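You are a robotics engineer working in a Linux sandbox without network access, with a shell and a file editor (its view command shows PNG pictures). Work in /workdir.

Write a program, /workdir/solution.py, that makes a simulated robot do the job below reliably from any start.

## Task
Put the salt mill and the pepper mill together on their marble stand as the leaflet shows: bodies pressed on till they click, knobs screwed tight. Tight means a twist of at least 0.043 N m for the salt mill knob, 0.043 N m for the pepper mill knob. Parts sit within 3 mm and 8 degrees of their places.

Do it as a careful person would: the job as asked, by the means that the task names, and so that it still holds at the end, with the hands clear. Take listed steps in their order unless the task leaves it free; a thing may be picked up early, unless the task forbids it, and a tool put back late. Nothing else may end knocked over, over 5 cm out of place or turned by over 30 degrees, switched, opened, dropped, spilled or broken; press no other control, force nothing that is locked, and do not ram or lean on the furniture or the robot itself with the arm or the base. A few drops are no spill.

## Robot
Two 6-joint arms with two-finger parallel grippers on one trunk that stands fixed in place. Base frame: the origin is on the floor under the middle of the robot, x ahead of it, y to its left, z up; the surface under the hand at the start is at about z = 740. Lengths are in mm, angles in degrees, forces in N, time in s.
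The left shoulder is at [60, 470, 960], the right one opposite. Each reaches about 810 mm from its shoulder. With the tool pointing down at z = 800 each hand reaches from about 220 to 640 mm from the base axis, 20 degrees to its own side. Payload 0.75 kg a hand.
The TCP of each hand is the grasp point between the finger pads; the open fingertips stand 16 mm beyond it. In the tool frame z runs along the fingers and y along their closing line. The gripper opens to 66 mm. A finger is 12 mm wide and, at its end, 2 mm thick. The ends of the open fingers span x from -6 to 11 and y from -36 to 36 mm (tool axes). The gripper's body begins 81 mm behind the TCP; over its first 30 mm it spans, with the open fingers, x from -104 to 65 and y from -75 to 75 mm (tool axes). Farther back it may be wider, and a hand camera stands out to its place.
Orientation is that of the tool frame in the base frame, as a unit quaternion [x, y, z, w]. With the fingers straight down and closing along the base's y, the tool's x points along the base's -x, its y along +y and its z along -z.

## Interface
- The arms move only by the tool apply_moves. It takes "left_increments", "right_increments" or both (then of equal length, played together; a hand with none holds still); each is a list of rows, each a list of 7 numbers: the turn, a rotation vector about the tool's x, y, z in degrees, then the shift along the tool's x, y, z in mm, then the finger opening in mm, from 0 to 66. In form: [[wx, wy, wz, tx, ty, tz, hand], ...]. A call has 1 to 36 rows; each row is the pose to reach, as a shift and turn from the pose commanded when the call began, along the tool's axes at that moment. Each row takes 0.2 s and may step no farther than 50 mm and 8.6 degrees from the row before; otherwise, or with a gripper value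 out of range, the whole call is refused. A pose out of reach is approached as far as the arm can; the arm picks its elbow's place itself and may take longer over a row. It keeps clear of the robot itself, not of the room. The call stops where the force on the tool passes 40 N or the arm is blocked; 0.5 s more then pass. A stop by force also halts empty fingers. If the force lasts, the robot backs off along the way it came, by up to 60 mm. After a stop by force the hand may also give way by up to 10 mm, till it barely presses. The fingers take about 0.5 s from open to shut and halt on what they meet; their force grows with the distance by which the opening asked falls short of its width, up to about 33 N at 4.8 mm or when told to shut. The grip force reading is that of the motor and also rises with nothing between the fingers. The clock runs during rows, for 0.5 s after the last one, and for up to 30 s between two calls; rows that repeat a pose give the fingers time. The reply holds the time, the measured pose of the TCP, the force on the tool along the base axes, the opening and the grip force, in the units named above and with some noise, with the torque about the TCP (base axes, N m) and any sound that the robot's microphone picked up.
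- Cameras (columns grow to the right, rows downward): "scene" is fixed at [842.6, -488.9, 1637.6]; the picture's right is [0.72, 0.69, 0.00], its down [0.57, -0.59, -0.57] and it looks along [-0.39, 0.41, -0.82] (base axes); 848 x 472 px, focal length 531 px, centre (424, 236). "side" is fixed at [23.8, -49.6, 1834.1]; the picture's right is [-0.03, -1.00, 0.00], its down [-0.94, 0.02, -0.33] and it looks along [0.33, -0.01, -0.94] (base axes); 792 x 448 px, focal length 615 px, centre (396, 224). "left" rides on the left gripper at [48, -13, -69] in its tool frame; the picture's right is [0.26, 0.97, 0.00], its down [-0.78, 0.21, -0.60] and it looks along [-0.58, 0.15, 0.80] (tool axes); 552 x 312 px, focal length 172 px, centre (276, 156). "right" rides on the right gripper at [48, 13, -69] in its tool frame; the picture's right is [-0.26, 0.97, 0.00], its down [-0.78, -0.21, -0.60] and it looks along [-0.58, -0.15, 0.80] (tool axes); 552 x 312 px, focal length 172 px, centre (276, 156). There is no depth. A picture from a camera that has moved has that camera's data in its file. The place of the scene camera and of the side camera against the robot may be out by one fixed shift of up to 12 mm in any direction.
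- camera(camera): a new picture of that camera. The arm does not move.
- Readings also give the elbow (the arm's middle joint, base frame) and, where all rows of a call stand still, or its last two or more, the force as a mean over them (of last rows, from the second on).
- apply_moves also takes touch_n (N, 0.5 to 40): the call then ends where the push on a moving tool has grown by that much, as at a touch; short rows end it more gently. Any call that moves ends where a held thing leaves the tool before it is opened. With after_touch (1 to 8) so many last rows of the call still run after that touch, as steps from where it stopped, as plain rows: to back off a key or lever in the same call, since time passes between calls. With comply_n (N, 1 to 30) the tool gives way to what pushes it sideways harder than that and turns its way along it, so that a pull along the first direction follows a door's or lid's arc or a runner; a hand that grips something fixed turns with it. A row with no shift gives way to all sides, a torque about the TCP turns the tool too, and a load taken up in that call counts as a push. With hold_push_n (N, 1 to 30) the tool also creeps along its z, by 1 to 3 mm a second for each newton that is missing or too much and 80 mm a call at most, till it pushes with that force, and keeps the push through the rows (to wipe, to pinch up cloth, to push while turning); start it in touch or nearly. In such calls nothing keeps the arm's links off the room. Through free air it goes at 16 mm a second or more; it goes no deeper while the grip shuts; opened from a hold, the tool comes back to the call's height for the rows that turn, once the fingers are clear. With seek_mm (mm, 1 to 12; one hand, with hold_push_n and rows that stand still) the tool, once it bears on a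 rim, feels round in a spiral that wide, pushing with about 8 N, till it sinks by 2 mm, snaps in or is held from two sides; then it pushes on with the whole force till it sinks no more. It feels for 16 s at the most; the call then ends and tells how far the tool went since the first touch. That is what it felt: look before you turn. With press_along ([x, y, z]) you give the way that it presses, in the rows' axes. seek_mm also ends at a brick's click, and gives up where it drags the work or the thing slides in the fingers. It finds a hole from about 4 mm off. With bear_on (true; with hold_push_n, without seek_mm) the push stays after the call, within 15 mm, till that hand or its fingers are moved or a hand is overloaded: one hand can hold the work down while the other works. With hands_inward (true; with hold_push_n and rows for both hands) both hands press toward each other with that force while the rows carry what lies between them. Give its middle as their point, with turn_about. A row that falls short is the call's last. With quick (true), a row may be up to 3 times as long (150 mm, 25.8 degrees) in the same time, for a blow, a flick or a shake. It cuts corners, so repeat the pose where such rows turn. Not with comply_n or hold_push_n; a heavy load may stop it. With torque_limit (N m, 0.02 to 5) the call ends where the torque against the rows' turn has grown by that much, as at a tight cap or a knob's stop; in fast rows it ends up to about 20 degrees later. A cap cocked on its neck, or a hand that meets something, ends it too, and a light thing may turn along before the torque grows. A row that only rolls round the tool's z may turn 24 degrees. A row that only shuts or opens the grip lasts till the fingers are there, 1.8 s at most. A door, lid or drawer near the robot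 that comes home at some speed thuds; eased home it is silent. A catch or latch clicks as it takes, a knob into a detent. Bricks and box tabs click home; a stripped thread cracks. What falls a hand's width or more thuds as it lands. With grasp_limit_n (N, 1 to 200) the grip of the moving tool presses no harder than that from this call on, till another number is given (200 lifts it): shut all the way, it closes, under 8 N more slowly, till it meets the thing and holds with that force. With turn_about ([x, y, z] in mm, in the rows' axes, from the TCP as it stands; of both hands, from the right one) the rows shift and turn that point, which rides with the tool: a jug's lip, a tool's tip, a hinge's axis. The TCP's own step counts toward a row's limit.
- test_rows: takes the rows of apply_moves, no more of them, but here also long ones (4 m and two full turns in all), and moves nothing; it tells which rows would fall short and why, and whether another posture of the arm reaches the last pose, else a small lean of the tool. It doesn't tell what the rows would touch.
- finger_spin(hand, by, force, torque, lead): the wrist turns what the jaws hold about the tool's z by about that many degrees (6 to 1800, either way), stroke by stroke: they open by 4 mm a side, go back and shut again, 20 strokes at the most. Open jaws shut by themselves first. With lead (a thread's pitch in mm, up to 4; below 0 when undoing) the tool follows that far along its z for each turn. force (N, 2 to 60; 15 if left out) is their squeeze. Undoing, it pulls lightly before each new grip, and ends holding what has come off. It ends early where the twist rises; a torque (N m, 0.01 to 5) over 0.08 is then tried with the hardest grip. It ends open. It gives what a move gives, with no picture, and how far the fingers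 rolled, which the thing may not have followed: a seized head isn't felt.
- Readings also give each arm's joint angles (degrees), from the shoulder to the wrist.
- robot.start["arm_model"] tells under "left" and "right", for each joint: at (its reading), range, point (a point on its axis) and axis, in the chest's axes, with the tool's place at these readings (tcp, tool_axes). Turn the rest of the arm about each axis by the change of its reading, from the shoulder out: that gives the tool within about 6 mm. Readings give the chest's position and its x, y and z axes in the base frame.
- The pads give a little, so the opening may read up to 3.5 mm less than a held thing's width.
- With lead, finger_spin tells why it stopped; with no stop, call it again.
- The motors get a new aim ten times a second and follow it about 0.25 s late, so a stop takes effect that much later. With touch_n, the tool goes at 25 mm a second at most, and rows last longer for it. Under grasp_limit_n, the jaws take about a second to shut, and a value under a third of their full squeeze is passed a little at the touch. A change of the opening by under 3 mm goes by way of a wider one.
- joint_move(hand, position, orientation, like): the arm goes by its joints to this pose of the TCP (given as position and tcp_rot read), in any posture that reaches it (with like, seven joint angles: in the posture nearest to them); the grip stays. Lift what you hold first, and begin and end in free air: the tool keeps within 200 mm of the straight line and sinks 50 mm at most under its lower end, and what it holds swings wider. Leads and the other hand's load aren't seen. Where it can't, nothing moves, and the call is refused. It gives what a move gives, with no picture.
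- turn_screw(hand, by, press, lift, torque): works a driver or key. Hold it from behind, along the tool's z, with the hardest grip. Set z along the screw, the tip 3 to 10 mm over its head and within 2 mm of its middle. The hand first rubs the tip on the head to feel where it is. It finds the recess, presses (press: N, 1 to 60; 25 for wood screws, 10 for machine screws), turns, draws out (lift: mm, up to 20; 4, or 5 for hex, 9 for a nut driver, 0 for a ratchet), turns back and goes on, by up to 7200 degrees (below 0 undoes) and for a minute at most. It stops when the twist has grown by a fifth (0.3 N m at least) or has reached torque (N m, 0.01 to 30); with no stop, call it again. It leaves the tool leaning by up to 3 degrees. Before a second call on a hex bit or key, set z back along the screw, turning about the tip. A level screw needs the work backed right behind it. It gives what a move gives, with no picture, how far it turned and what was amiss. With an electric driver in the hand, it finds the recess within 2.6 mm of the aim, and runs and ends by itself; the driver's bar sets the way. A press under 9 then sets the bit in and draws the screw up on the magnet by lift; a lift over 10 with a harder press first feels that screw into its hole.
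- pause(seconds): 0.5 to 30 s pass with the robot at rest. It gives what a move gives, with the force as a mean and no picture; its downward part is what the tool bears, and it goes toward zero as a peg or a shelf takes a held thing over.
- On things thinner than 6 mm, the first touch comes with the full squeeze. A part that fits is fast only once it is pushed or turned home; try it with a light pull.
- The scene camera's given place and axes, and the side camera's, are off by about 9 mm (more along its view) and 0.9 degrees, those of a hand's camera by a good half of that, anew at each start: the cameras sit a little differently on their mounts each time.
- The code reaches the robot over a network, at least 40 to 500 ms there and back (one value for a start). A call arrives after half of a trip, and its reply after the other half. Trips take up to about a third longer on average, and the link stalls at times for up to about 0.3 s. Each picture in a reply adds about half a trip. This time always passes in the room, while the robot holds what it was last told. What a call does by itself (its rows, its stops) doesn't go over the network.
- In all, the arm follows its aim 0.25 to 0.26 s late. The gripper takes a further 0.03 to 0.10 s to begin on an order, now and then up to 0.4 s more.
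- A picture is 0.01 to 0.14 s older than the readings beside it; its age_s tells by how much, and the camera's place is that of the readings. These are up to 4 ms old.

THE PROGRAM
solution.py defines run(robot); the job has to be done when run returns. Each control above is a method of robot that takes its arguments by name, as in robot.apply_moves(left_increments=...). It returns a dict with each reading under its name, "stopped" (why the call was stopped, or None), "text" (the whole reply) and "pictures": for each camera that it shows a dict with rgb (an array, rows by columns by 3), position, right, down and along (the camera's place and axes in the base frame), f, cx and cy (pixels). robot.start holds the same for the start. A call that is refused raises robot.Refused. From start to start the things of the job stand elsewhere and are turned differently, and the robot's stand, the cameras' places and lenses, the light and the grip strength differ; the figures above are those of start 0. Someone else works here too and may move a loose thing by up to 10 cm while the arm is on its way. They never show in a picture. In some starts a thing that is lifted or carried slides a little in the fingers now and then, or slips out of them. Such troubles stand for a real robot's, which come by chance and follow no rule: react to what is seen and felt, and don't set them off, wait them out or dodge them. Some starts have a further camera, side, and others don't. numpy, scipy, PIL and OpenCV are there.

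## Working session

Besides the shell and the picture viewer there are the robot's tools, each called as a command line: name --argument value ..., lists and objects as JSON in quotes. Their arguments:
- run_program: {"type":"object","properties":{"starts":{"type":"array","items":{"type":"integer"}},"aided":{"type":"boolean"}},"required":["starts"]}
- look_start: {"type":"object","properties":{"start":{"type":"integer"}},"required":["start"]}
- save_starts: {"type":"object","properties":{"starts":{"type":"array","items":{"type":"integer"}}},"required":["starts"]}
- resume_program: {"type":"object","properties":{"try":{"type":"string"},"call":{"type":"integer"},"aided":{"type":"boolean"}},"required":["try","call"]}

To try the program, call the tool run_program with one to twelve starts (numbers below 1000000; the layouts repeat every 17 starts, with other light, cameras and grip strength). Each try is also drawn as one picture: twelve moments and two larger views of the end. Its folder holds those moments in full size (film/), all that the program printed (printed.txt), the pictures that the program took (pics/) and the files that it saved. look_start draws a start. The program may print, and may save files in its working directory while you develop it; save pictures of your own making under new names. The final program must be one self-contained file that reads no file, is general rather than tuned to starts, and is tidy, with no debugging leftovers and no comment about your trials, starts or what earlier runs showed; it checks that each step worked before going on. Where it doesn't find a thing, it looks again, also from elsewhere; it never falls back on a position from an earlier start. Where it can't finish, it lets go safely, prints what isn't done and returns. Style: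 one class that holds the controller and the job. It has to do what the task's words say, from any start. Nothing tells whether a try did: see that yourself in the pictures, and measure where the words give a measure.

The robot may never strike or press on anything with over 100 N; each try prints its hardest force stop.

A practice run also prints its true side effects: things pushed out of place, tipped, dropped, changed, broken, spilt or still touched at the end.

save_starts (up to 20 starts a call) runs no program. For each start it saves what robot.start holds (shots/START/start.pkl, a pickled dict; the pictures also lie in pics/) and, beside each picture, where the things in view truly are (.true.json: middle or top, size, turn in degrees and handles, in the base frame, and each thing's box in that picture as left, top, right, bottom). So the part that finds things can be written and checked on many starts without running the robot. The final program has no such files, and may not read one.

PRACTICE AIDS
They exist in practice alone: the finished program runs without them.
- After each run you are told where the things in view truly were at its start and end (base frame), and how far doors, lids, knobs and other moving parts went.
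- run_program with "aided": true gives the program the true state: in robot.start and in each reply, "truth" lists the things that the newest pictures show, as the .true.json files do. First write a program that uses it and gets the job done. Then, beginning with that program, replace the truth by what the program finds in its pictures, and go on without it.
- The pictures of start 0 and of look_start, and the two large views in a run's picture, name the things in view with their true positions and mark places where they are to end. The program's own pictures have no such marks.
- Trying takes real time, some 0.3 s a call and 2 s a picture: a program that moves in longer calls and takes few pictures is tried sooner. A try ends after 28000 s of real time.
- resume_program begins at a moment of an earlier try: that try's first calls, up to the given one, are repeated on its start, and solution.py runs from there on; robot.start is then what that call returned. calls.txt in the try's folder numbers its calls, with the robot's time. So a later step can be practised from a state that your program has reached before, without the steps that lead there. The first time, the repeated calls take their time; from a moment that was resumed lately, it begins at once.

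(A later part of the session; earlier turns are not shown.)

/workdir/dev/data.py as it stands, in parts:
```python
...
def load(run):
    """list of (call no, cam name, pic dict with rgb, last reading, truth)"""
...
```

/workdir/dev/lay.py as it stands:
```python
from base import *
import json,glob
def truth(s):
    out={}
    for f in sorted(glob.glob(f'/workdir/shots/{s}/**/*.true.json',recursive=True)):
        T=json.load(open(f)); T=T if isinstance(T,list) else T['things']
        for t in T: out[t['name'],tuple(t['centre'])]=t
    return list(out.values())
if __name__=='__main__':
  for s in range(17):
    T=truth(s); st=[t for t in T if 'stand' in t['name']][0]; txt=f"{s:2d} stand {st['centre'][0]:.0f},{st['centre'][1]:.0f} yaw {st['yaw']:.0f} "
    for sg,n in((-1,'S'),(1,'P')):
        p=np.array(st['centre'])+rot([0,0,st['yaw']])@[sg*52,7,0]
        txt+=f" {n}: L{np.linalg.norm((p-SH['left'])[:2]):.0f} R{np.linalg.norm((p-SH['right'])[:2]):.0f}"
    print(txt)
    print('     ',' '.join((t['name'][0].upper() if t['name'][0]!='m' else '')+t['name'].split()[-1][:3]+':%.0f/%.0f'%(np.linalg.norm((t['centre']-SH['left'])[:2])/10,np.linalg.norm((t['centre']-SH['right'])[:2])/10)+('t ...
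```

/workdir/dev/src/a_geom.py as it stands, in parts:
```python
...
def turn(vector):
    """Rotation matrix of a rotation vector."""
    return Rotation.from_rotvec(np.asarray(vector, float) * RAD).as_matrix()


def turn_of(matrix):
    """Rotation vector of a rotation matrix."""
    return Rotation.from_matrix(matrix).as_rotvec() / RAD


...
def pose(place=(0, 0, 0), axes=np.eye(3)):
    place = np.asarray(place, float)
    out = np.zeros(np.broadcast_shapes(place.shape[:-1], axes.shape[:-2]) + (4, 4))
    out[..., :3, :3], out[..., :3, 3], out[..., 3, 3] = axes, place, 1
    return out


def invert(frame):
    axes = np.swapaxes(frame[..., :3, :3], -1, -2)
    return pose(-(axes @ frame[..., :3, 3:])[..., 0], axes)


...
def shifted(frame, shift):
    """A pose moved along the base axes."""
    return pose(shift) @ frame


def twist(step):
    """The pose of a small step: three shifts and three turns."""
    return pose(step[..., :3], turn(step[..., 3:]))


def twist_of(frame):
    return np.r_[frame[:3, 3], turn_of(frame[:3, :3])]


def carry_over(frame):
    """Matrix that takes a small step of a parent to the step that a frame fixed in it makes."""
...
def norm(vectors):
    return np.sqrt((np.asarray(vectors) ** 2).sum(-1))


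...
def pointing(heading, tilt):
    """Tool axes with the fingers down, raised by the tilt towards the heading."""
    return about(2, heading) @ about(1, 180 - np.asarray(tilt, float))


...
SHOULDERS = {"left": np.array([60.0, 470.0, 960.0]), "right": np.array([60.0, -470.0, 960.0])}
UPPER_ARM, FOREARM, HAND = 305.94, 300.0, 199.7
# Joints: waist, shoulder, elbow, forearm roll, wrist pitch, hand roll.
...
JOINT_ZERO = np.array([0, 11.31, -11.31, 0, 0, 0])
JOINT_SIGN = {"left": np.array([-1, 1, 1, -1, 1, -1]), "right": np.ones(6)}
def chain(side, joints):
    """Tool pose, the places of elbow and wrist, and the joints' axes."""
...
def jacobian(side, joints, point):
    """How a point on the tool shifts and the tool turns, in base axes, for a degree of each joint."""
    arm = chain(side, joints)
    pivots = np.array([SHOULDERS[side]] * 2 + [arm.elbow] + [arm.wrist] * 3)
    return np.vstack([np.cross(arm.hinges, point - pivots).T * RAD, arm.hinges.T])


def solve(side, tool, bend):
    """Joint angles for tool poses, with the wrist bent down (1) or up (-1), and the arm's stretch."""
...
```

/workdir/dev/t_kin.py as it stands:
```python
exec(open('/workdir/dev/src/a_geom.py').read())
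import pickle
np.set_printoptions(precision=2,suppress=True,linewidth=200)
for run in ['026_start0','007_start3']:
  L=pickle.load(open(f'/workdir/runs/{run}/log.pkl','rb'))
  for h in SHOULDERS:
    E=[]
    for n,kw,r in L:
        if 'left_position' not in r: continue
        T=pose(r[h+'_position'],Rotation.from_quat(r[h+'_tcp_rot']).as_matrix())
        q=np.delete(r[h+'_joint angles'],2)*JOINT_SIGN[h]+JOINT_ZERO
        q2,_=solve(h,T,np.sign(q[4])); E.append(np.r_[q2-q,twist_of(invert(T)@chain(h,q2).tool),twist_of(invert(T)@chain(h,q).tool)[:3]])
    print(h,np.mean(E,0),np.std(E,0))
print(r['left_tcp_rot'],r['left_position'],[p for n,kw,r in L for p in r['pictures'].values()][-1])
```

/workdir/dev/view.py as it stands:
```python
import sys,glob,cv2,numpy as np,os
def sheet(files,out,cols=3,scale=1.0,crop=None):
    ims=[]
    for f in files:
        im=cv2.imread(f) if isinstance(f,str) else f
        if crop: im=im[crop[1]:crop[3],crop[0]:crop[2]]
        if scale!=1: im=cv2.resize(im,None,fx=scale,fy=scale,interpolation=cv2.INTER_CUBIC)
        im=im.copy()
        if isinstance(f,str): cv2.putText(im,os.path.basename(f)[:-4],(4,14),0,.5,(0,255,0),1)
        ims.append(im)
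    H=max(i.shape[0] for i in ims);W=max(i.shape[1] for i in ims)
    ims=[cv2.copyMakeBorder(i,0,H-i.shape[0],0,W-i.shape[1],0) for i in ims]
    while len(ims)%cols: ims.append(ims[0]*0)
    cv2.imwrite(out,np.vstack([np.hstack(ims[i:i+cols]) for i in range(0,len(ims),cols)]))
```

```bash
cd /workdir/dev; sed -i 's/305.94, 300.0, 199.7/305.94, 300.0, 200.0/' src/a_geom.py; sed -i 's/precision=2/precision=4/' t_kin.py; python t_kin.py; python - <<'EOF'
exec(open('/workdir/dev/src/a_geom.py').read())
import pickle
np.set_printoptions(precision=3,suppress=True,linewidth=200)
for h in SHOULDERS:
  E=[]
  for s in range(17):
    r=pickle.load(open(f'../shots/{s}/start.pkl','rb'));p=r['pictures'][h]
    T=pose(r[h+'_position'],Rotation.from_quat(r[h+'_tcp_rot']).as_matrix()); M=invert(T)@pose(p['position'],np.array([p['right'],p['down'],p['along']]).T)
    E.append(twist_of(M))
  print(np.array(E)[:6]);print(np.mean(E,0),np.std(E,0))
EOF
```

```text
left [ 0.0047 -0.1343  0.2029 -0.0073 -0.0946 -0.032  -0.     -0.      0.      0.     -0.      0.      0.3625  0.1144  0.6002] [0.045  0.0279 0.0433 0.1379 0.0696 0.1132 0.     0.     0.     0.     0.     0.     0.3189 0.4115 0.1436]
right [-0.0123 -0.2417  0.3706  0.0221 -0.1656 -0.0066  0.0043  0.0048  0.0005 -0.     -0.     -0.     -0.1046 -0.0258  0.6311] [0.0357 0.3766 0.7496 0.0623 0.3804 0.1258 0.0238 0.0263 0.0027 0.     0.     0.     0.2455 0.291  0.3117]
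left [ 0.0428 -0.0967  0.0715 -0.0458 -0.0193 -0.0199  0.      0.     -0.     -0.     -0.     -0.     -0.1504  0.1052  0.2885] [0.0485 0.0511 0.0631 0.0756 0.0601 0.0766 0.     0.     0.     0.     0.     0.     0.2191 0.286  0.3516]
right [-0.0295 -0.1027  0.084   0.0628 -0.0225 -0.0072 -0.     -0.     -0.      0.     -0.      0.     -0.1429 -0.1777  0.2039] [0.0587 0.0532 0.0628 0.0807 0.0499 0.0757 0.     0.     0.     0.     0.     0.     0.2202 0.2824 0.3565]
[0.0, 1.0, -0.003, -0.005] [199.3, 599.7, 1077.1] {'position': array([ 426.4, -111.7,  862.2]), 'right': array([-0.4596,  0.8869,  0.0483]), 'down': array([0.6151, 0.2786, 0.7375]), 'along': array([ 0.6406,  0.3687, -0.6736]), 'f': 172.5, 'cx': 276.0, 'cy': 156.0, 'age_s': 0.046}
[[ 47.251 -12.174 -68.824 -31.186 -23.906  72.499]
 [ 47.527 -12.067 -68.871 -31.014 -24.045  72.498]
 [ 48.272 -12.886 -68.828 -31.177 -24.016  72.347]
 [ 47.209 -13.215 -68.921 -31.156 -24.027  72.278]
 [ 48.334 -13.266 -68.683 -31.126 -23.999  72.445]
 [ 49.819 -13.758 -67.316 -31.099 -23.936  72.376]]
[ 47.978 -12.86  -68.787 -31.177 -23.961  72.421] [0.602 0.548 0.396 0.066 0.092 0.089]
[[ 47.914  11.916 -69.578 -25.696 -33.367 100.93 ]
 [ 47.874  11.997 -69.648 -25.556 -33.471 100.864]
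 [ 47.512  13.095 -69.669 -25.768 -33.494 100.704]
 [ 48.408  12.833 -69.819 -25.644 -33.36  100.767]
 [ 47.464  13.51  -69.911 -25.622 -33.395 100.815]
 [ 48.206  12.813 -69.801 -25.679 -33.419 100.761]]
[ 47.78   12.797 -69.706 -25.683 -33.376 100.812] [0.416 0.526 0.178 0.065 0.093 0.067]
```

```bash
cd /workdir/dev; sed -i 's/305.94, 300.0, 200.0/305.94, 300.0, 199.6/' src/a_geom.py; python - <<'EOF'
exec(open('/workdir/dev/src/a_geom.py').read())
import pickle
np.set_printoptions(precision=3,suppress=True,linewidth=200)
for run in ['007_start3','007_start10','014_start0','020_start0']:
  L=pickle.load(open(f'/workdir/runs/{run}/log.pkl','rb'))
  for h in SHOULDERS:
    E=[]
    for n,kw,r in L:
        if 'left_position' in r: T=pose(r[h+'_position'],Rotation.from_quat(r[h+'_tcp_rot']).as_matrix())
        p=r['pictures'].get(h)
        if p: E.append(twist_of(invert(T)@pose(p['position'],np.array([p['right'],p['down'],p['along']]).T)))
    if len(E)>2: print(run,h,len(E),np.mean(E,0),np.std(E,0))
EOF
```

```text
007_start3 left 17 [ 47.531 -12.526 -68.784 -31.227 -23.999  72.343] [0.169 0.314 0.159 0.071 0.061 0.071]
007_start3 right 15 [ 47.861  13.035 -69.695 -25.632 -33.357 100.699] [0.279 0.187 0.171 0.064 0.061 0.053]
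007_start10 left 19 [ 47.486 -13.004 -68.663 -31.209 -23.959  72.491] [0.338 0.271 0.205 0.054 0.061 0.052]
007_start10 right 13 [ 47.68   13.275 -69.702 -25.718 -33.456 100.794] [0.313 0.172 0.223 0.076 0.062 0.043]
014_start0 right 5 [ 48.065  12.127 -70.068 -25.684 -33.411 100.871] [0.136 0.124 0.296 0.029 0.055 0.062]
020_start0 right 5 [ 47.874  11.989 -70.37  -25.812 -33.44  100.941] [0.54  0.197 0.759 0.196 0.026 0.086]
```

```bash
cd /workdir/dev/src && cat > c_core.py <<'EOF'

class MillJob:
    """Controller and job."""

    def __init__(self, robot):
        self.robot = robot
        self.nodes, self.things, self.sounds = [], [], []
        self.cov = np.zeros((0, 0))
        self.arms = [self.new_arm(side, robot.start) for side in SHOULDERS]
        self.read(robot.start)

    # ------------------------------------------------------------ the filter

    def new_node(self, kind, parent, local, spread, **more):
        """Adds a frame whose place in its parent is known as well as the spread says."""
        size = len(self.cov)
        self.cov = np.pad(self.cov, (0, 6))
        self.cov[size:, size:] = np.diag(np.square(spread))
        node = Record(kind=kind, parent=parent, local=local, at=slice(size, size + 6), **more)
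        self.nodes.append(node)
        return node

    def new_arm(self, side, reply):
        arm = self.new_node("arm", None, None, JOINT_SPREAD, side=side, offsets=np.zeros(6), held=None,
                            play=np.zeros((2, 6)), opening=reply[side + "_grip_width"])
        read = self.read_pose(side, reply)
        arm.joints = solve(side, read, np.sign(reply[side + "_joint angles"][5]))[0]
        arm.aim = arm.joints.copy()
        arm.tool = self.new_node("tool", arm, np.eye(4), FLEX_SPREAD)
        arm.mount = invert(read) @ camera_pose(reply["pictures"][side])
        arm.camera = self.new_node("camera", arm.tool, arm.mount.copy(), MOUNT_SPREAD)
        return arm

    def frame(self, node):
        """The best guess of a node's true pose."""
        if node is None:
            return np.eye(4)
        if node.kind == "arm":
            return chain(node.side, node.joints + node.offsets).tool
        return self.frame(node.parent) @ node.local

    def slope(self, node):
        """How a node's pose, in its own axes, depends on the filter's state."""
        out = np.zeros((6, len(self.cov)))
        if node is None:
            return out
        if node.kind == "arm":
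            tool = self.frame(node)
            rates = jacobian(node.side, node.joints + node.offsets, tool[:3, 3])
            out[:, node.at] = np.kron(np.eye(2), tool[:3, :3].T) @ rates
            return out
        out = carry_over(node.local) @ self.slope(node.parent)
        out[:, node.at] += np.eye(6)
        return out

    def relation(self, node, other):
        """A node's pose as seen from another, and how it depends on the state."""
        local = invert(self.frame(other)) @ self.frame(node)
        return local, self.slope(node) - carry_over(local) @ self.slope(other)

    def absorb(self, slope, information, pull):
        """Takes in a measurement, given in information form."""
        spread = self.cov @ slope.T
        gain = spread @ np.linalg.inv(np.eye(len(slope)) + information @ slope @ spread)
        step = gain @ pull
        self.cov -= gain @ information @ spread.T
        self.cov = (self.cov + self.cov.T) / 2
        for node in self.nodes:
            if node.kind == "arm":
                node.offsets = node.offsets + step[node.at]
            else:
                node.local = node.local @ twist(step[node.at])

    def attach(self, node, parent):
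        """From now on the node moves with another parent."""
        node.local, slope = self.relation(node, parent)
        node.parent = parent
        self.cov[node.at] = slope @ self.cov
        self.cov[:, node.at] = self.cov @ slope.T

    def reset(self, node, parent, local, spread):
        """Forgets what was known of a node and puts it somewhere."""
        node.parent, node.local = parent, local
        self.cov[node.at] = self.cov[:, node.at] = 0
        self.doubt(node, spread)

    def doubt(self, node, spread, axes=np.eye(3)):
        """A node may have moved by this much, along and about some axes given in its own."""
        spans = np.kron(np.eye(2), axes) * spread
        self.cov[node.at, node.at] += spans @ spans.T

    # ------------------------------------------------------------ readings

    @staticmethod
    def read_pose(side, reply):
        return pose(reply[side + "_position"], Rotation.from_quat(reply[side + "_tcp_rot"]).as_matrix())

    def read(self, reply):
        for arm in self.arms:
            side = arm.side
            self.read_joints(arm, self.read_pose(side, reply), np.copysign(1, reply[side + "_joint angles"][5]))
            arm.width = reply[side + "_grip_width"]
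            arm.force = np.array(reply[side + "_wrist_force"])
            arm.moment = np.array(reply[side + "_moment"])
        return reply

    def read_joints(self, arm, tool, bend):
        """Takes a new reading; what the arm's flex was known to be fades as the posture changes."""
        joints = solve(arm.side, tool, bend)[0]
        keep = np.exp(-norm((joints - arm.joints) / FLEX_RANGE))
        arm.joints = joints
        arm.tool.local = twist(keep * twist_of(arm.tool.local))
        self.cov[arm.tool.at] *= keep
        self.cov[:, arm.tool.at] *= keep
        self.doubt(arm.tool, FLEX_SPREAD * np.sqrt(1 - keep ** 2))

EOF
cat > d_move.py <<'EOF'
    # ------------------------------------------------------------ moving

    def joints_for(self, arm, tool, bend=None):
        """The joint readings at which the tool truly has these poses."""
        bend = np.sign(arm.joints[4] + arm.offsets[4]) if bend is None else bend
        return solve(arm.side, tool @ invert(arm.tool.local), bend)[0] - arm.offsets

    def aims_for(self, arm, path):
        """The commands that make the joints follow a path, in spite of their sag and friction."""
        aims, aim, last = [], arm.aim, arm.joints
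        for joints in path:
            rising, falling = joint_lag(arm.side, joints) + arm.play
            moves = np.abs(joints - last) > 0.02
            aim = np.where(moves, joints - np.where(joints > last, rising, falling), aim)
            last = np.where(moves, joints, last)
            aims.append(aim)
        return aims

    def learn_lag(self, arm, before):
        """Corrects the expected lag of each joint that has just moved."""
        for way, sign in enumerate((1, -1)):
            error = arm.joints - arm.aim - joint_lag(arm.side, arm.joints)[way] - arm.play[way]
            moved = sign * (arm.joints - before) > 0.15
            arm.play[way] = np.clip(arm.play[way] + 0.6 * moved * error, -PLAY_LIMIT, PLAY_LIMIT)

    def command(self, arm, aims, pace=20.0, **options):
        """Sends joint commands as rows that step no farther than the pace."""
        steps, last = [], arm.aim
        for aim in aims:
            ends = chain(arm.side, np.array([last, aim])).tool
            way = twist_of(invert(ends[0]) @ ends[1])
            count = int(max(norm(way[:3]) / pace, norm(way[3:]) / 7.5, np.abs(aim - last).max() / 12)) + 1
            steps += [last + (aim - last) * (i + 1) / count for i in range(count)]
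            last = aim
        for first in range(0, len(steps), 36):
            part = np.array(steps[first:first + 36])
            ways = invert(chain(arm.side, arm.aim).tool) @ chain(arm.side, part).tool
            rows = np.c_[turn_of(ways[:, :3, :3]), ways[:, :3, 3], np.full(len(part), arm.opening)]
            reply = self.call("apply_moves", **{arm.side + "_increments": rows.tolist()}, **options)
            arm.aim = arm.joints.copy() if reply["stopped"] else part[-1]
            if reply["stopped"]:
                return reply["stopped"]
        return None

    def call(self, name, **arguments):
        reply = self.read(getattr(self.robot, name)(**arguments))
        self.sounds += [sound for sound in ("snap", "pop", "thud", "crack") if sound in str(reply.get("heard"))]
        return reply

    def glide(self, arm, *goals, pace=20.0, free=True, **options):
        """Takes the tool through some poses in straight lines."""
        frames, last = [], self.frame(arm.tool)
        for goal in goals:
            way, angle = goal[:3, 3] - last[:3, 3], turn_of(goal[:3, :3] @ last[:3, :3].T)
            count = int(max(norm(way) / (0.9 * pace), norm(angle) / 6)) + 1
            shares = np.arange(1, count + 1)[:, None] / count
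            frames += list(pose(last[:3, 3] + shares * way, turn(shares * angle) @ last[:3, :3]))
            last = goal
        path = self.joints_for(arm, np.array(frames))
        before = path[-2] if len(path) > 1 else arm.joints
        start, stopped = arm.joints, self.command(arm, self.aims_for(arm, path), pace, **options)
        if free and not stopped:
            self.learn_lag(arm, np.where((path[-1] - before) * (path[-1] - start) > 0, start, arm.joints))
        return stopped

    def swing(self, arm, joints):
        """Goes through free air to another posture, each joint turning evenly."""
        before, aim = arm.joints, self.aims_for(arm, [joints])[0]
        tool = chain(arm.side, aim).tool
        like = np.insert((aim - JOINT_ZERO) * JOINT_SIGN[arm.side], 2, 0.0)
        reply = self.call("joint_move", hand=arm.side, position=tool[:3, 3].tolist(), like=like.tolist(),
                          orientation=Rotation.from_matrix(tool[:3, :3]).as_quat().tolist())
        arm.aim = arm.joints.copy() if reply["stopped"] else aim
        if not reply["stopped"]:
            self.learn_lag(arm, before)
        return reply["stopped"]

    def grip(self, arm, opening, force=None):
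        """Sets the fingers, with the arm at rest."""
        arm.opening = float(opening)
        self.command(arm, [arm.aim], **({"grasp_limit_n": force} if force else {}))

EOF
cat >> a_geom.py <<'EOF'

def joint_lag(side, joints):
    """Reading less command of each joint, when it has risen and when it has fallen."""
    return np.array([[-0.15, 0.35, 0.05, -0.15, 0.05, -0.15], [0.15, 2.1, 0.75, 0.15, 0.2, 0.15]])


PLAY_LIMIT = np.array([0.4, 1.2, 0.8, 0.6, 0.6, 0.6])
JOINT_SPREAD = np.full(6, 2.0)
FLEX_SPREAD = np.array([0.9, 0.9, 0.9, 0.2, 0.2, 0.2])
FLEX_RANGE = np.array([60, 40, 40, 90, 90, 120])
MOUNT_SPREAD = np.array([3.5, 3.5, 7.0, 0.6, 0.6, 0.6])


def camera_pose(picture):
    axes = np.array([picture["right"], picture["down"], picture["along"]]).T
    return pose(picture["position"], Rotation.from_matrix(axes).as_matrix())

EOF
cd /workdir; cat > dev/wrap.py <<'EOF'
import pickle,time,numpy as np
np.set_printoptions(precision=2,suppress=True,linewidth=200)
class Tap:
    """records calls for offline study"""
    def __init__(s,robot):
        s.r=robot; s.start=robot.start; s.Refused=robot.Refused; s.truth=robot.start.get('truth'); s.n=0
        s.log=[('start',{},s.strip(robot.start))]; s.extra=None
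    def strip(s,r):
        d={k:v for k,v in r.items() if k not in('pictures','text')}
        d['pictures']={c:{k:v for k,v in p.items() if k!='rgb'} for c,p in r['pictures'].items()}
        return d
    def __getattr__(s,name):
        def f(**kw):
            r=getattr(s.r,name)(**kw); s.n+=1
            s.log.append((name,kw,s.strip(r)))
            if 'truth' in r: s.truth=r['truth']
            return r
        return f
    def save(s): pickle.dump(s.log,open('log.pkl','wb'))
EOF
cat > solution.py <<'EOF'
import sys; sys.path.insert(0,'/workdir/dev')
exec(''.join(open(f'/workdir/dev/src/{n}.py').read() for n in ('a_geom','c_core','d_move')))
from wrap import *
POSES=[(250,420,0,-10),(330,420,25,-5),(410,440,-20,0),(490,400,0,5),(540,440,20,20),(540,170,-10,25),(480,140,-30,10),(400,150,10,0),(320,140,-35,-5),(250,170,0,-10)]
def run(robot):
    robot=Tap(robot); j=MillJob(robot); lag=[]
    def go(a,x,y,az,tl,z=965):
        s=1 if a.side=='left' else -1; q0=a.joints
        j.swing(a,j.joints_for(a,pose([x,s*y,z],pointing(s*az,tl)),1)); lag.append((a.side,'swing',q0,a.joints,a.aim))
    try:
        for a in j.arms: go(a,260,470,0,0,1000)
        for a in j.arms:
            for i,p in enumerate(POSES):
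                go(a,*p); robot.camera(camera=a.side)
                if i==3:
                    for g in (34,6): j.grip(a,g); robot.camera(camera=a.side)
                    j.grip(a,66)
                    for d in ([0,0,40],[15,10,-25],[-8,-5,-8],[3,2,-3]):
                        q0=a.joints; G=shifted(j.frame(a.tool),d); j.glide(a,G); lag.append((a.side,'glide',q0,a.joints,a.aim,j.frame(a.tool)[:3,3]-G[:3,3]))
            go(a,260,470,0,0,1000)
    finally:
        robot.save(); pickle.dump(lag,open('lag.pkl','wb'))
EOF
```

```text
(no output)
```

run_program --starts '[0,3]' --aided true

```text
start 0: the program ran to its end; ended at 50 s after 62 calls; force stops 0; side effects: none; picture: runs/027_start0/film.png
truly, at the start (base frame, mm): marble mill stand middle [482.0, -81.0, 751.0], turned 13.0 degrees; salt mill foot middle [362.0, 270.0, 761.0], turned 146.0 degrees; salt mill shaft middle [536.0, 223.0, 831.0], turned -90.0 degrees; salt burr ring middle [330.0, 41.0, 749.0], turned 53.0 degrees; mill spring middle [417.0, 208.0, 763.0], turned -153.0 degrees; mill bush middle [499.0, 65.0, 748.0], turned -45.0 degrees; salt mill top middle [410.0, 405.0, 757.0], turned -112.0 degrees; pepper mill foot middle [325.0, -133.0, 749.0], turned -13.0 degrees; pepper mill shaft middle [536.0, -313.0, 831.0], turned -90.0 degrees; pepper burr ring middle [357.0, -275.0, 761.0], turned 36.0 degrees; mill spring middle [533.0, -465.0, 751.0], turned -47.0 degrees; mill bush middle [451.0, -399.0, 760.0], turned 152.0 degrees; pepper mill top middle [561.0, -228.0, 769.0], turned -18.0 degrees; salt mill body middle [575.0, 394.0, 790.0], turned -20.0 degrees; salt mill knob middle [474.0, 193.0, 762.0], turned 158.0 degrees; pepper mill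 body middle [456.0, -493.0, 790.0], turned -56.0 degrees
truly, at the end (base frame, mm): marble mill stand middle [482.0, -81.0, 751.0], turned 13.0 degrees; salt mill foot middle [362.0, 270.0, 761.0], turned 146.0 degrees; salt mill shaft middle [536.0, 223.0, 831.0], turned -90.0 degrees; salt burr ring middle [330.0, 41.0, 749.0], turned 53.0 degrees; mill spring middle [417.0, 208.0, 763.0], turned -153.0 degrees; mill bush middle [499.0, 65.0, 748.0], turned -45.0 degrees; salt mill top middle [410.0, 405.0, 757.0], turned -112.0 degrees; pepper mill foot middle [325.0, -133.0, 749.0], turned -13.0 degrees; pepper mill shaft middle [536.0, -313.0, 831.0], turned -90.0 degrees; pepper burr ring middle [357.0, -275.0, 761.0], turned 36.0 degrees; mill spring middle [533.0, -465.0, 751.0], turned -47.0 degrees; mill bush middle [451.0, -399.0, 760.0], turned 152.0 degrees; pepper mill top middle [561.0, -228.0, 769.0], turned -18.0 degrees; salt mill body middle [575.0, 394.0, 790.0], turned -20.0 degrees; salt mill knob middle [474.0, 193.0, 762.0], turned 158.0 degrees; pepper mill body middle [456.0, -493.0, 790.0], turned -56.0 degrees

start 3: the program ran to its end; ended at 58 s after 62 calls; force stops 0; side effects: none; picture: runs/027_start3/film.png
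truly, at the start (base frame, mm): marble mill stand middle [404.0, -59.0, 751.0], turned 179.0 degrees; salt mill foot middle [531.0, 45.0, 749.0], turned -168.0 degrees; salt mill shaft middle [536.0, 223.0, 831.0], turned -90.0 degrees; salt burr ring middle [635.0, 269.0, 749.0], turned -12.0 degrees; mill spring middle [308.0, 41.0, 751.0], turned -85.0 degrees; mill bush middle [408.0, 266.0, 760.0], turned 163.0 degrees; salt mill top middle [322.0, 380.0, 757.0], turned -67.0 degrees; pepper mill foot middle [358.0, -197.0, 761.0], turned 13.0 degrees; pepper mill shaft middle [536.0, -313.0, 831.0], turned -90.0 degrees; pepper burr ring middle [317.0, -352.0, 749.0], turned 87.0 degrees; mill spring middle [544.0, -172.0, 751.0], turned 45.0 degrees; mill bush middle [410.0, 37.0, 748.0], turned 25.0 degrees; pepper mill top middle [403.0, -346.0, 769.0], turned 77.0 degrees; salt mill body middle [550.0, 446.0, 766.0], turned 8.0 degrees; salt mill knob middle [534.0, -51.0, 750.0], turned 8.0 degrees; pepper mill body middle [651.0, -472.0, 766.0], turned 69.0 degrees
truly, at the end (base frame, mm): marble mill stand middle [404.0, -59.0, 751.0], turned 179.0 degrees; salt mill foot middle [531.0, 45.0, 749.0], turned -168.0 degrees; salt mill shaft middle [536.0, 223.0, 831.0], turned -90.0 degrees; salt burr ring middle [635.0, 269.0, 749.0], turned -12.0 degrees; mill spring middle [308.0, 41.0, 751.0], turned -85.0 degrees; mill bush middle [408.0, 266.0, 760.0], turned 163.0 degrees; salt mill top middle [322.0, 380.0, 757.0], turned -67.0 degrees; pepper mill foot middle [358.0, -197.0, 761.0], turned 13.0 degrees; pepper mill shaft middle [536.0, -313.0, 831.0], turned -90.0 degrees; pepper burr ring middle [317.0, -352.0, 749.0], turned 87.0 degrees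; mill spring middle [544.0, -172.0, 751.0], turned 45.0 degrees; mill bush middle [410.0, 37.0, 748.0], turned 25.0 degrees; pepper mill top middle [403.0, -346.0, 769.0], turned 77.0 degrees; salt mill body middle [550.0, 446.0, 766.0], turned 8.0 degrees; salt mill knob middle [534.0, -51.0, 750.0], turned 8.0 degrees; pepper mill body middle [651.0, -472.0, 766.0], turned 69.0 degrees
```

```bash
cd /workdir; python - <<'EOF'
import pickle,numpy as np
np.set_printoptions(precision=2,suppress=True,linewidth=200)
for l in pickle.load(open('runs/027_start0/lag.pkl','rb'))[:18]:
    print(l[0][0],l[1],np.round(l[3]).astype(int),np.sign(l[3]-l[2]).astype(int),l[3]-l[4],l[5] if len(l)>5 else '')
EOF
python - <<'EOF'
import sys,glob; sys.path.insert(0,'/workdir/dev')
from view import sheet
F=sorted(glob.glob('/workdir/runs/027_start3/pics/*_left.png'))[1:]
sheet(F,'/workdir/v/a.png',3)
import lay
for s in range(17):
    print(s,[(t['name'][:6],t['centre'][:2],t['yaw']) for t in lay.truth(s) if 'shaft' in t['name'] or 'board' in t['name'] or 'leaf' in t['name']])
EOF
```

```text
l swing [  0 -19 118   0  80   0] [ 1 -1  1 -1 -1  1] [ 0.08  0.88 -0.27 -0.09  0.48  0.12] 
r swing [  0 -19 118   0  81   0] [-1 -1  1  1 -1 -1] [-0.02  1.01 -0.34  0.08  0.53  0.05] 
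l swing [-13 -10 119  -2  80 -12] [-1  1  1 -1 -1 -1] [ 0.1   0.03 -0.03  0.35  0.04  0.02] 
l swing [ -9   1 109  -3  74 -33] [ 1  1 -1 -1 -1 -1] [-0.2  -0.09  1.08  0.17 -0.    0.05] 
l swing [-5 13 95  0 72 15] [ 1  1 -1  1 -1  1] [-0.15  0.31  0.67  0.    0.37 -0.36] 
l swing [-10  25  80   1  71 -10] [-1  1 -1  1 -1 -1] [ 0.03  0.11  1.05 -0.19  0.11  0.23] 
l glide [-10  24  74   1  77  -9] [-1 -1 -1 -1  1  1] [ 0.03  1.73  0.91  0.16 -0.16  0.  ] [ 1.1 -0.4 -2.5]
l glide [-8 27 74  0 74 -8] [ 1  1  1 -1 -1  1] [-0.01  0.17  0.96  0.02  0.32  0.09] [-0.6  0.6 -0.4]
l glide [-8 26 77  0 72 -8] [-1 -1  1  1 -1 -1] [ 0.39  1.62 -0.09 -0.17  0.23  0.5 ] [ 0.5  2.4 -0.2]
l glide [-8 27 76  0 72 -8] [ 1  1 -1 -1 -1  1] [-0.1   0.28  0.75  0.11  0.18 -0.03] [ 1.  -0.4  0. ]
l swing [ -7  25  81  11  56 -32] [ 1 -1  1  1 -1 -1] [ 0.05  1.53  0.33 -0.26 -0.06  0.03] 
l swing [-36  39  61  13  58 -30] [-1  1 -1  1  1  1] [-0.39  0.23  1.13  0.01 -0.2  -0.09] 
l swing [-39  41  54   2  75  -9] [-1  1 -1 -1  1  1] [-0.07  0.51  0.75  0.24 -0.1  -0.  ] 
l swing [-43  34  65   0  80 -53] [-1 -1  1 -1  1 -1] [ 0.05  1.83 -0.    0.18 -0.22  0.21] 
l swing [-51  28  75  -1  82 -16] [-1 -1  1 -1  1  1] [-0.08  1.64  0.08  0.34 -0.21 -0.54] 
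l swing [-53  17  91  -8  79 -51] [-1 -1  1 -1 -1 -1] [0.15 1.35 0.08 0.09 0.11 0.29] 
l swing [  0 -19 118   0  80   0] [ 1 -1  1  1  1  1] [-0.03  0.74 -0.05 -0.2  -0.03  0.  ] 
r swing [ 12 -10 119   2  80  12] [ 1  1  1  1 -1  1] [-0.27  0.04 -0.07 -0.03 -0.02 -0.15] 
0 [('salt m', [536.0, 223.0], -90.0), ('pepper', [536.0, -313.0], -90.0)]
1 [('salt m', [536.0, 273.0], -90.0), ('pepper', [536.0, -263.0], -90.0)]
2 [('salt m', [536.0, 223.0], -90.0), ('pepper', [536.0, -313.0], -90.0)]
3 [('salt m', [536.0, 223.0], -90.0), ('pepper', [536.0, -313.0], -90.0)]
4 [('salt m', [536.0, 323.0], -90.0), ('pepper', [536.0, -213.0], -90.0)]
5 [('salt m', [535.0, 310.0], -93.0), ('pepper', [536.0, -213.0], -90.0)]
6 [('salt m', [486.0, 273.0], -90.0), ('pepper', [486.0, -263.0], -90.0)]
7 [('salt m', [536.0, 323.0], -90.0), ('pepper', [536.0, -213.0], -90.0)]
8 [('salt m', [532.0, 375.0], -92.0), ('pepper', [536.0, -163.0], -90.0)]
9 [('salt m', [531.0, 327.0], -93.0), ('pepper', [542.0, -225.0], -84.0)]
10 [('salt m', [536.0, 223.0], -90.0), ('pepper', [536.0, -313.0], -90.0)]
11 [('salt m', [486.0, 323.0], -90.0), ('pepper', [486.0, -213.0], -90.0)]
12 [('salt m', [478.0, 220.0], -91.0), ('pepper', [486.0, -313.0], -90.0)]
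13 [('salt m', [536.0, 223.0], -90.0), ('pepper', [536.0, -313.0], -90.0)]
14 [('salt m', [536.0, 373.0], -90.0), ('pepper', [536.0, -163.0], -90.0)]
15 [('salt m', [536.0, 223.0], -90.0), ('pepper', [536.0, -313.0], -90.0)]
16 [('salt m', [585.0, 276.0], -89.0), ('pepper', [586.0, -263.0], -90.0)]
```

View /workdir/v/a.png

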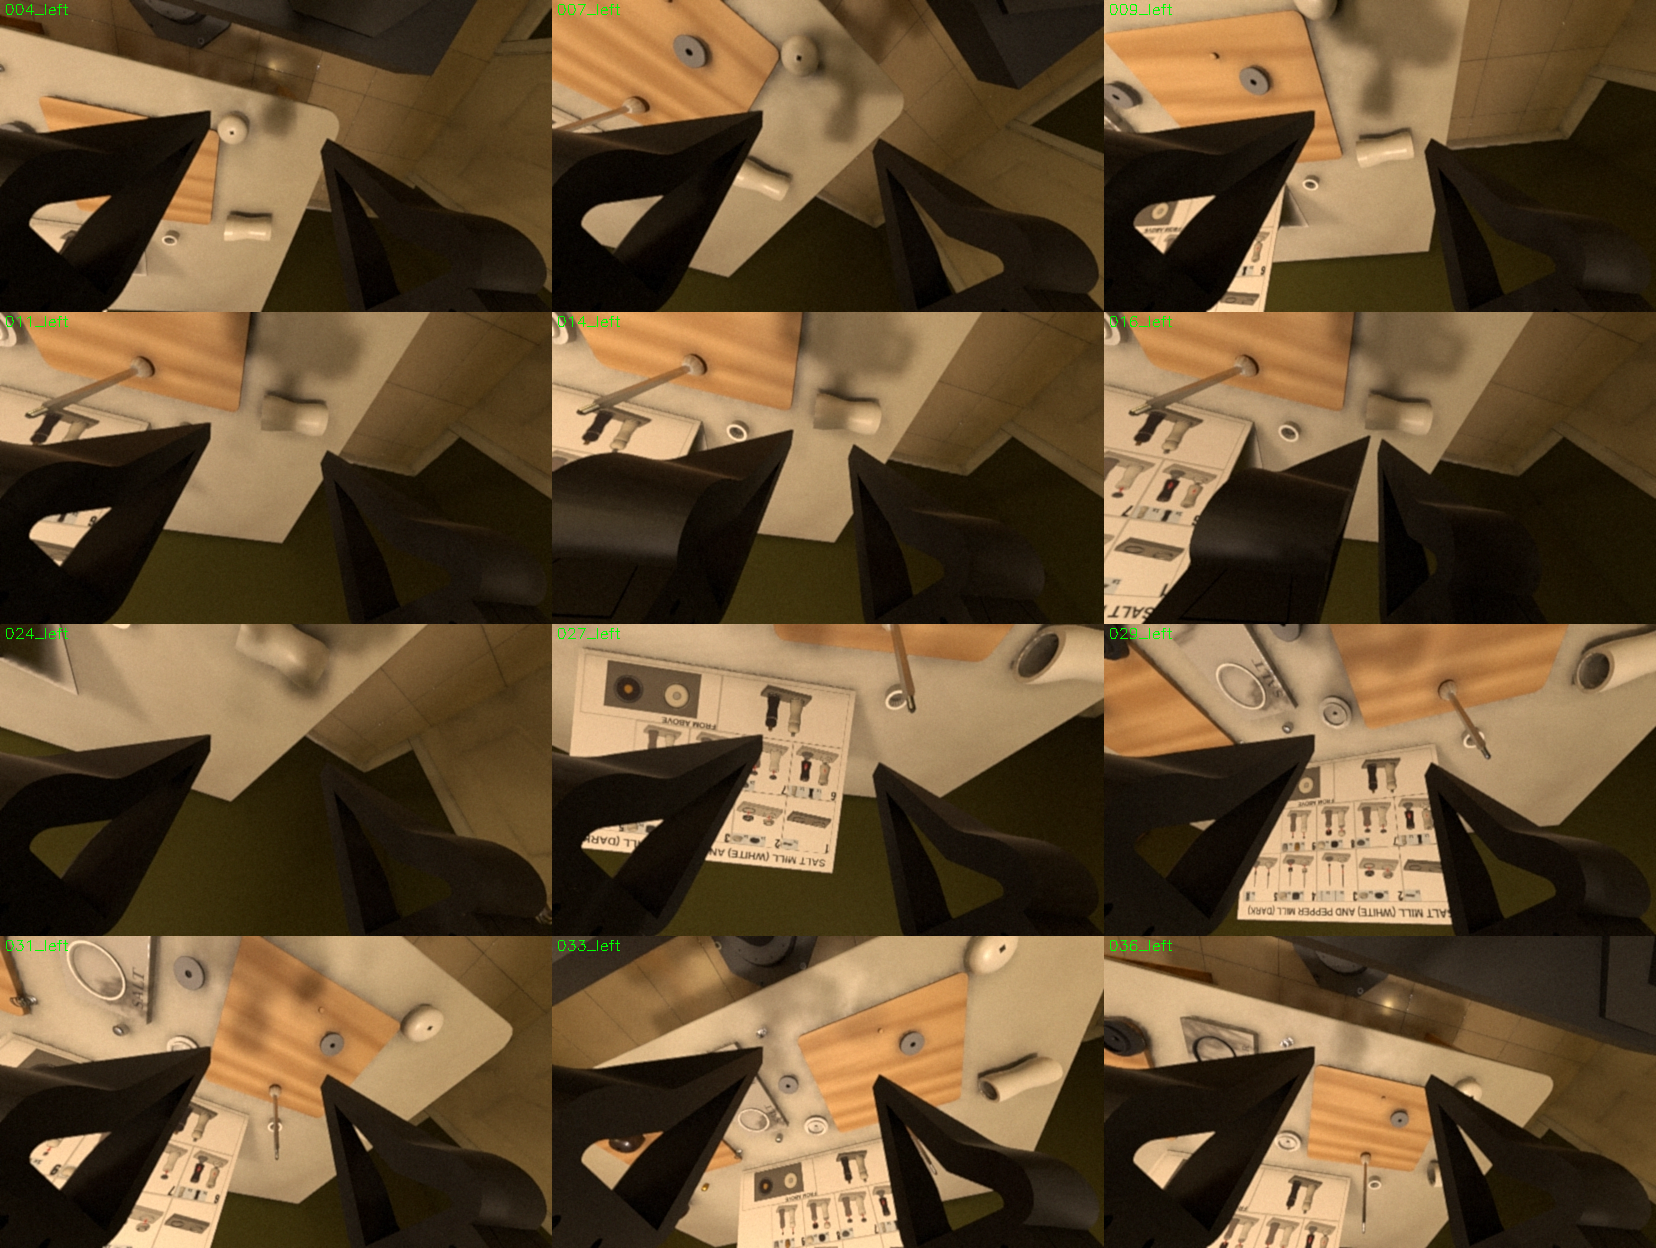

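```bash
cd /workdir; sed -i 's/^POSES=.*/POSES=[(270,440,0,-20),(340,470,30,-15),(440,450,-10,-15),(500,400,-35,-5),(490,190,-15,0),(420,70,-45,5),(370,160,15,-10),(290,100,-40,-10),(260,200,-5,-25),(340,300,-65,-15)]/; s/if i==3:/if i==8:/; s/for g in (34,6)/for g in (10,)/' solution.py
```

```text
(no output)
```

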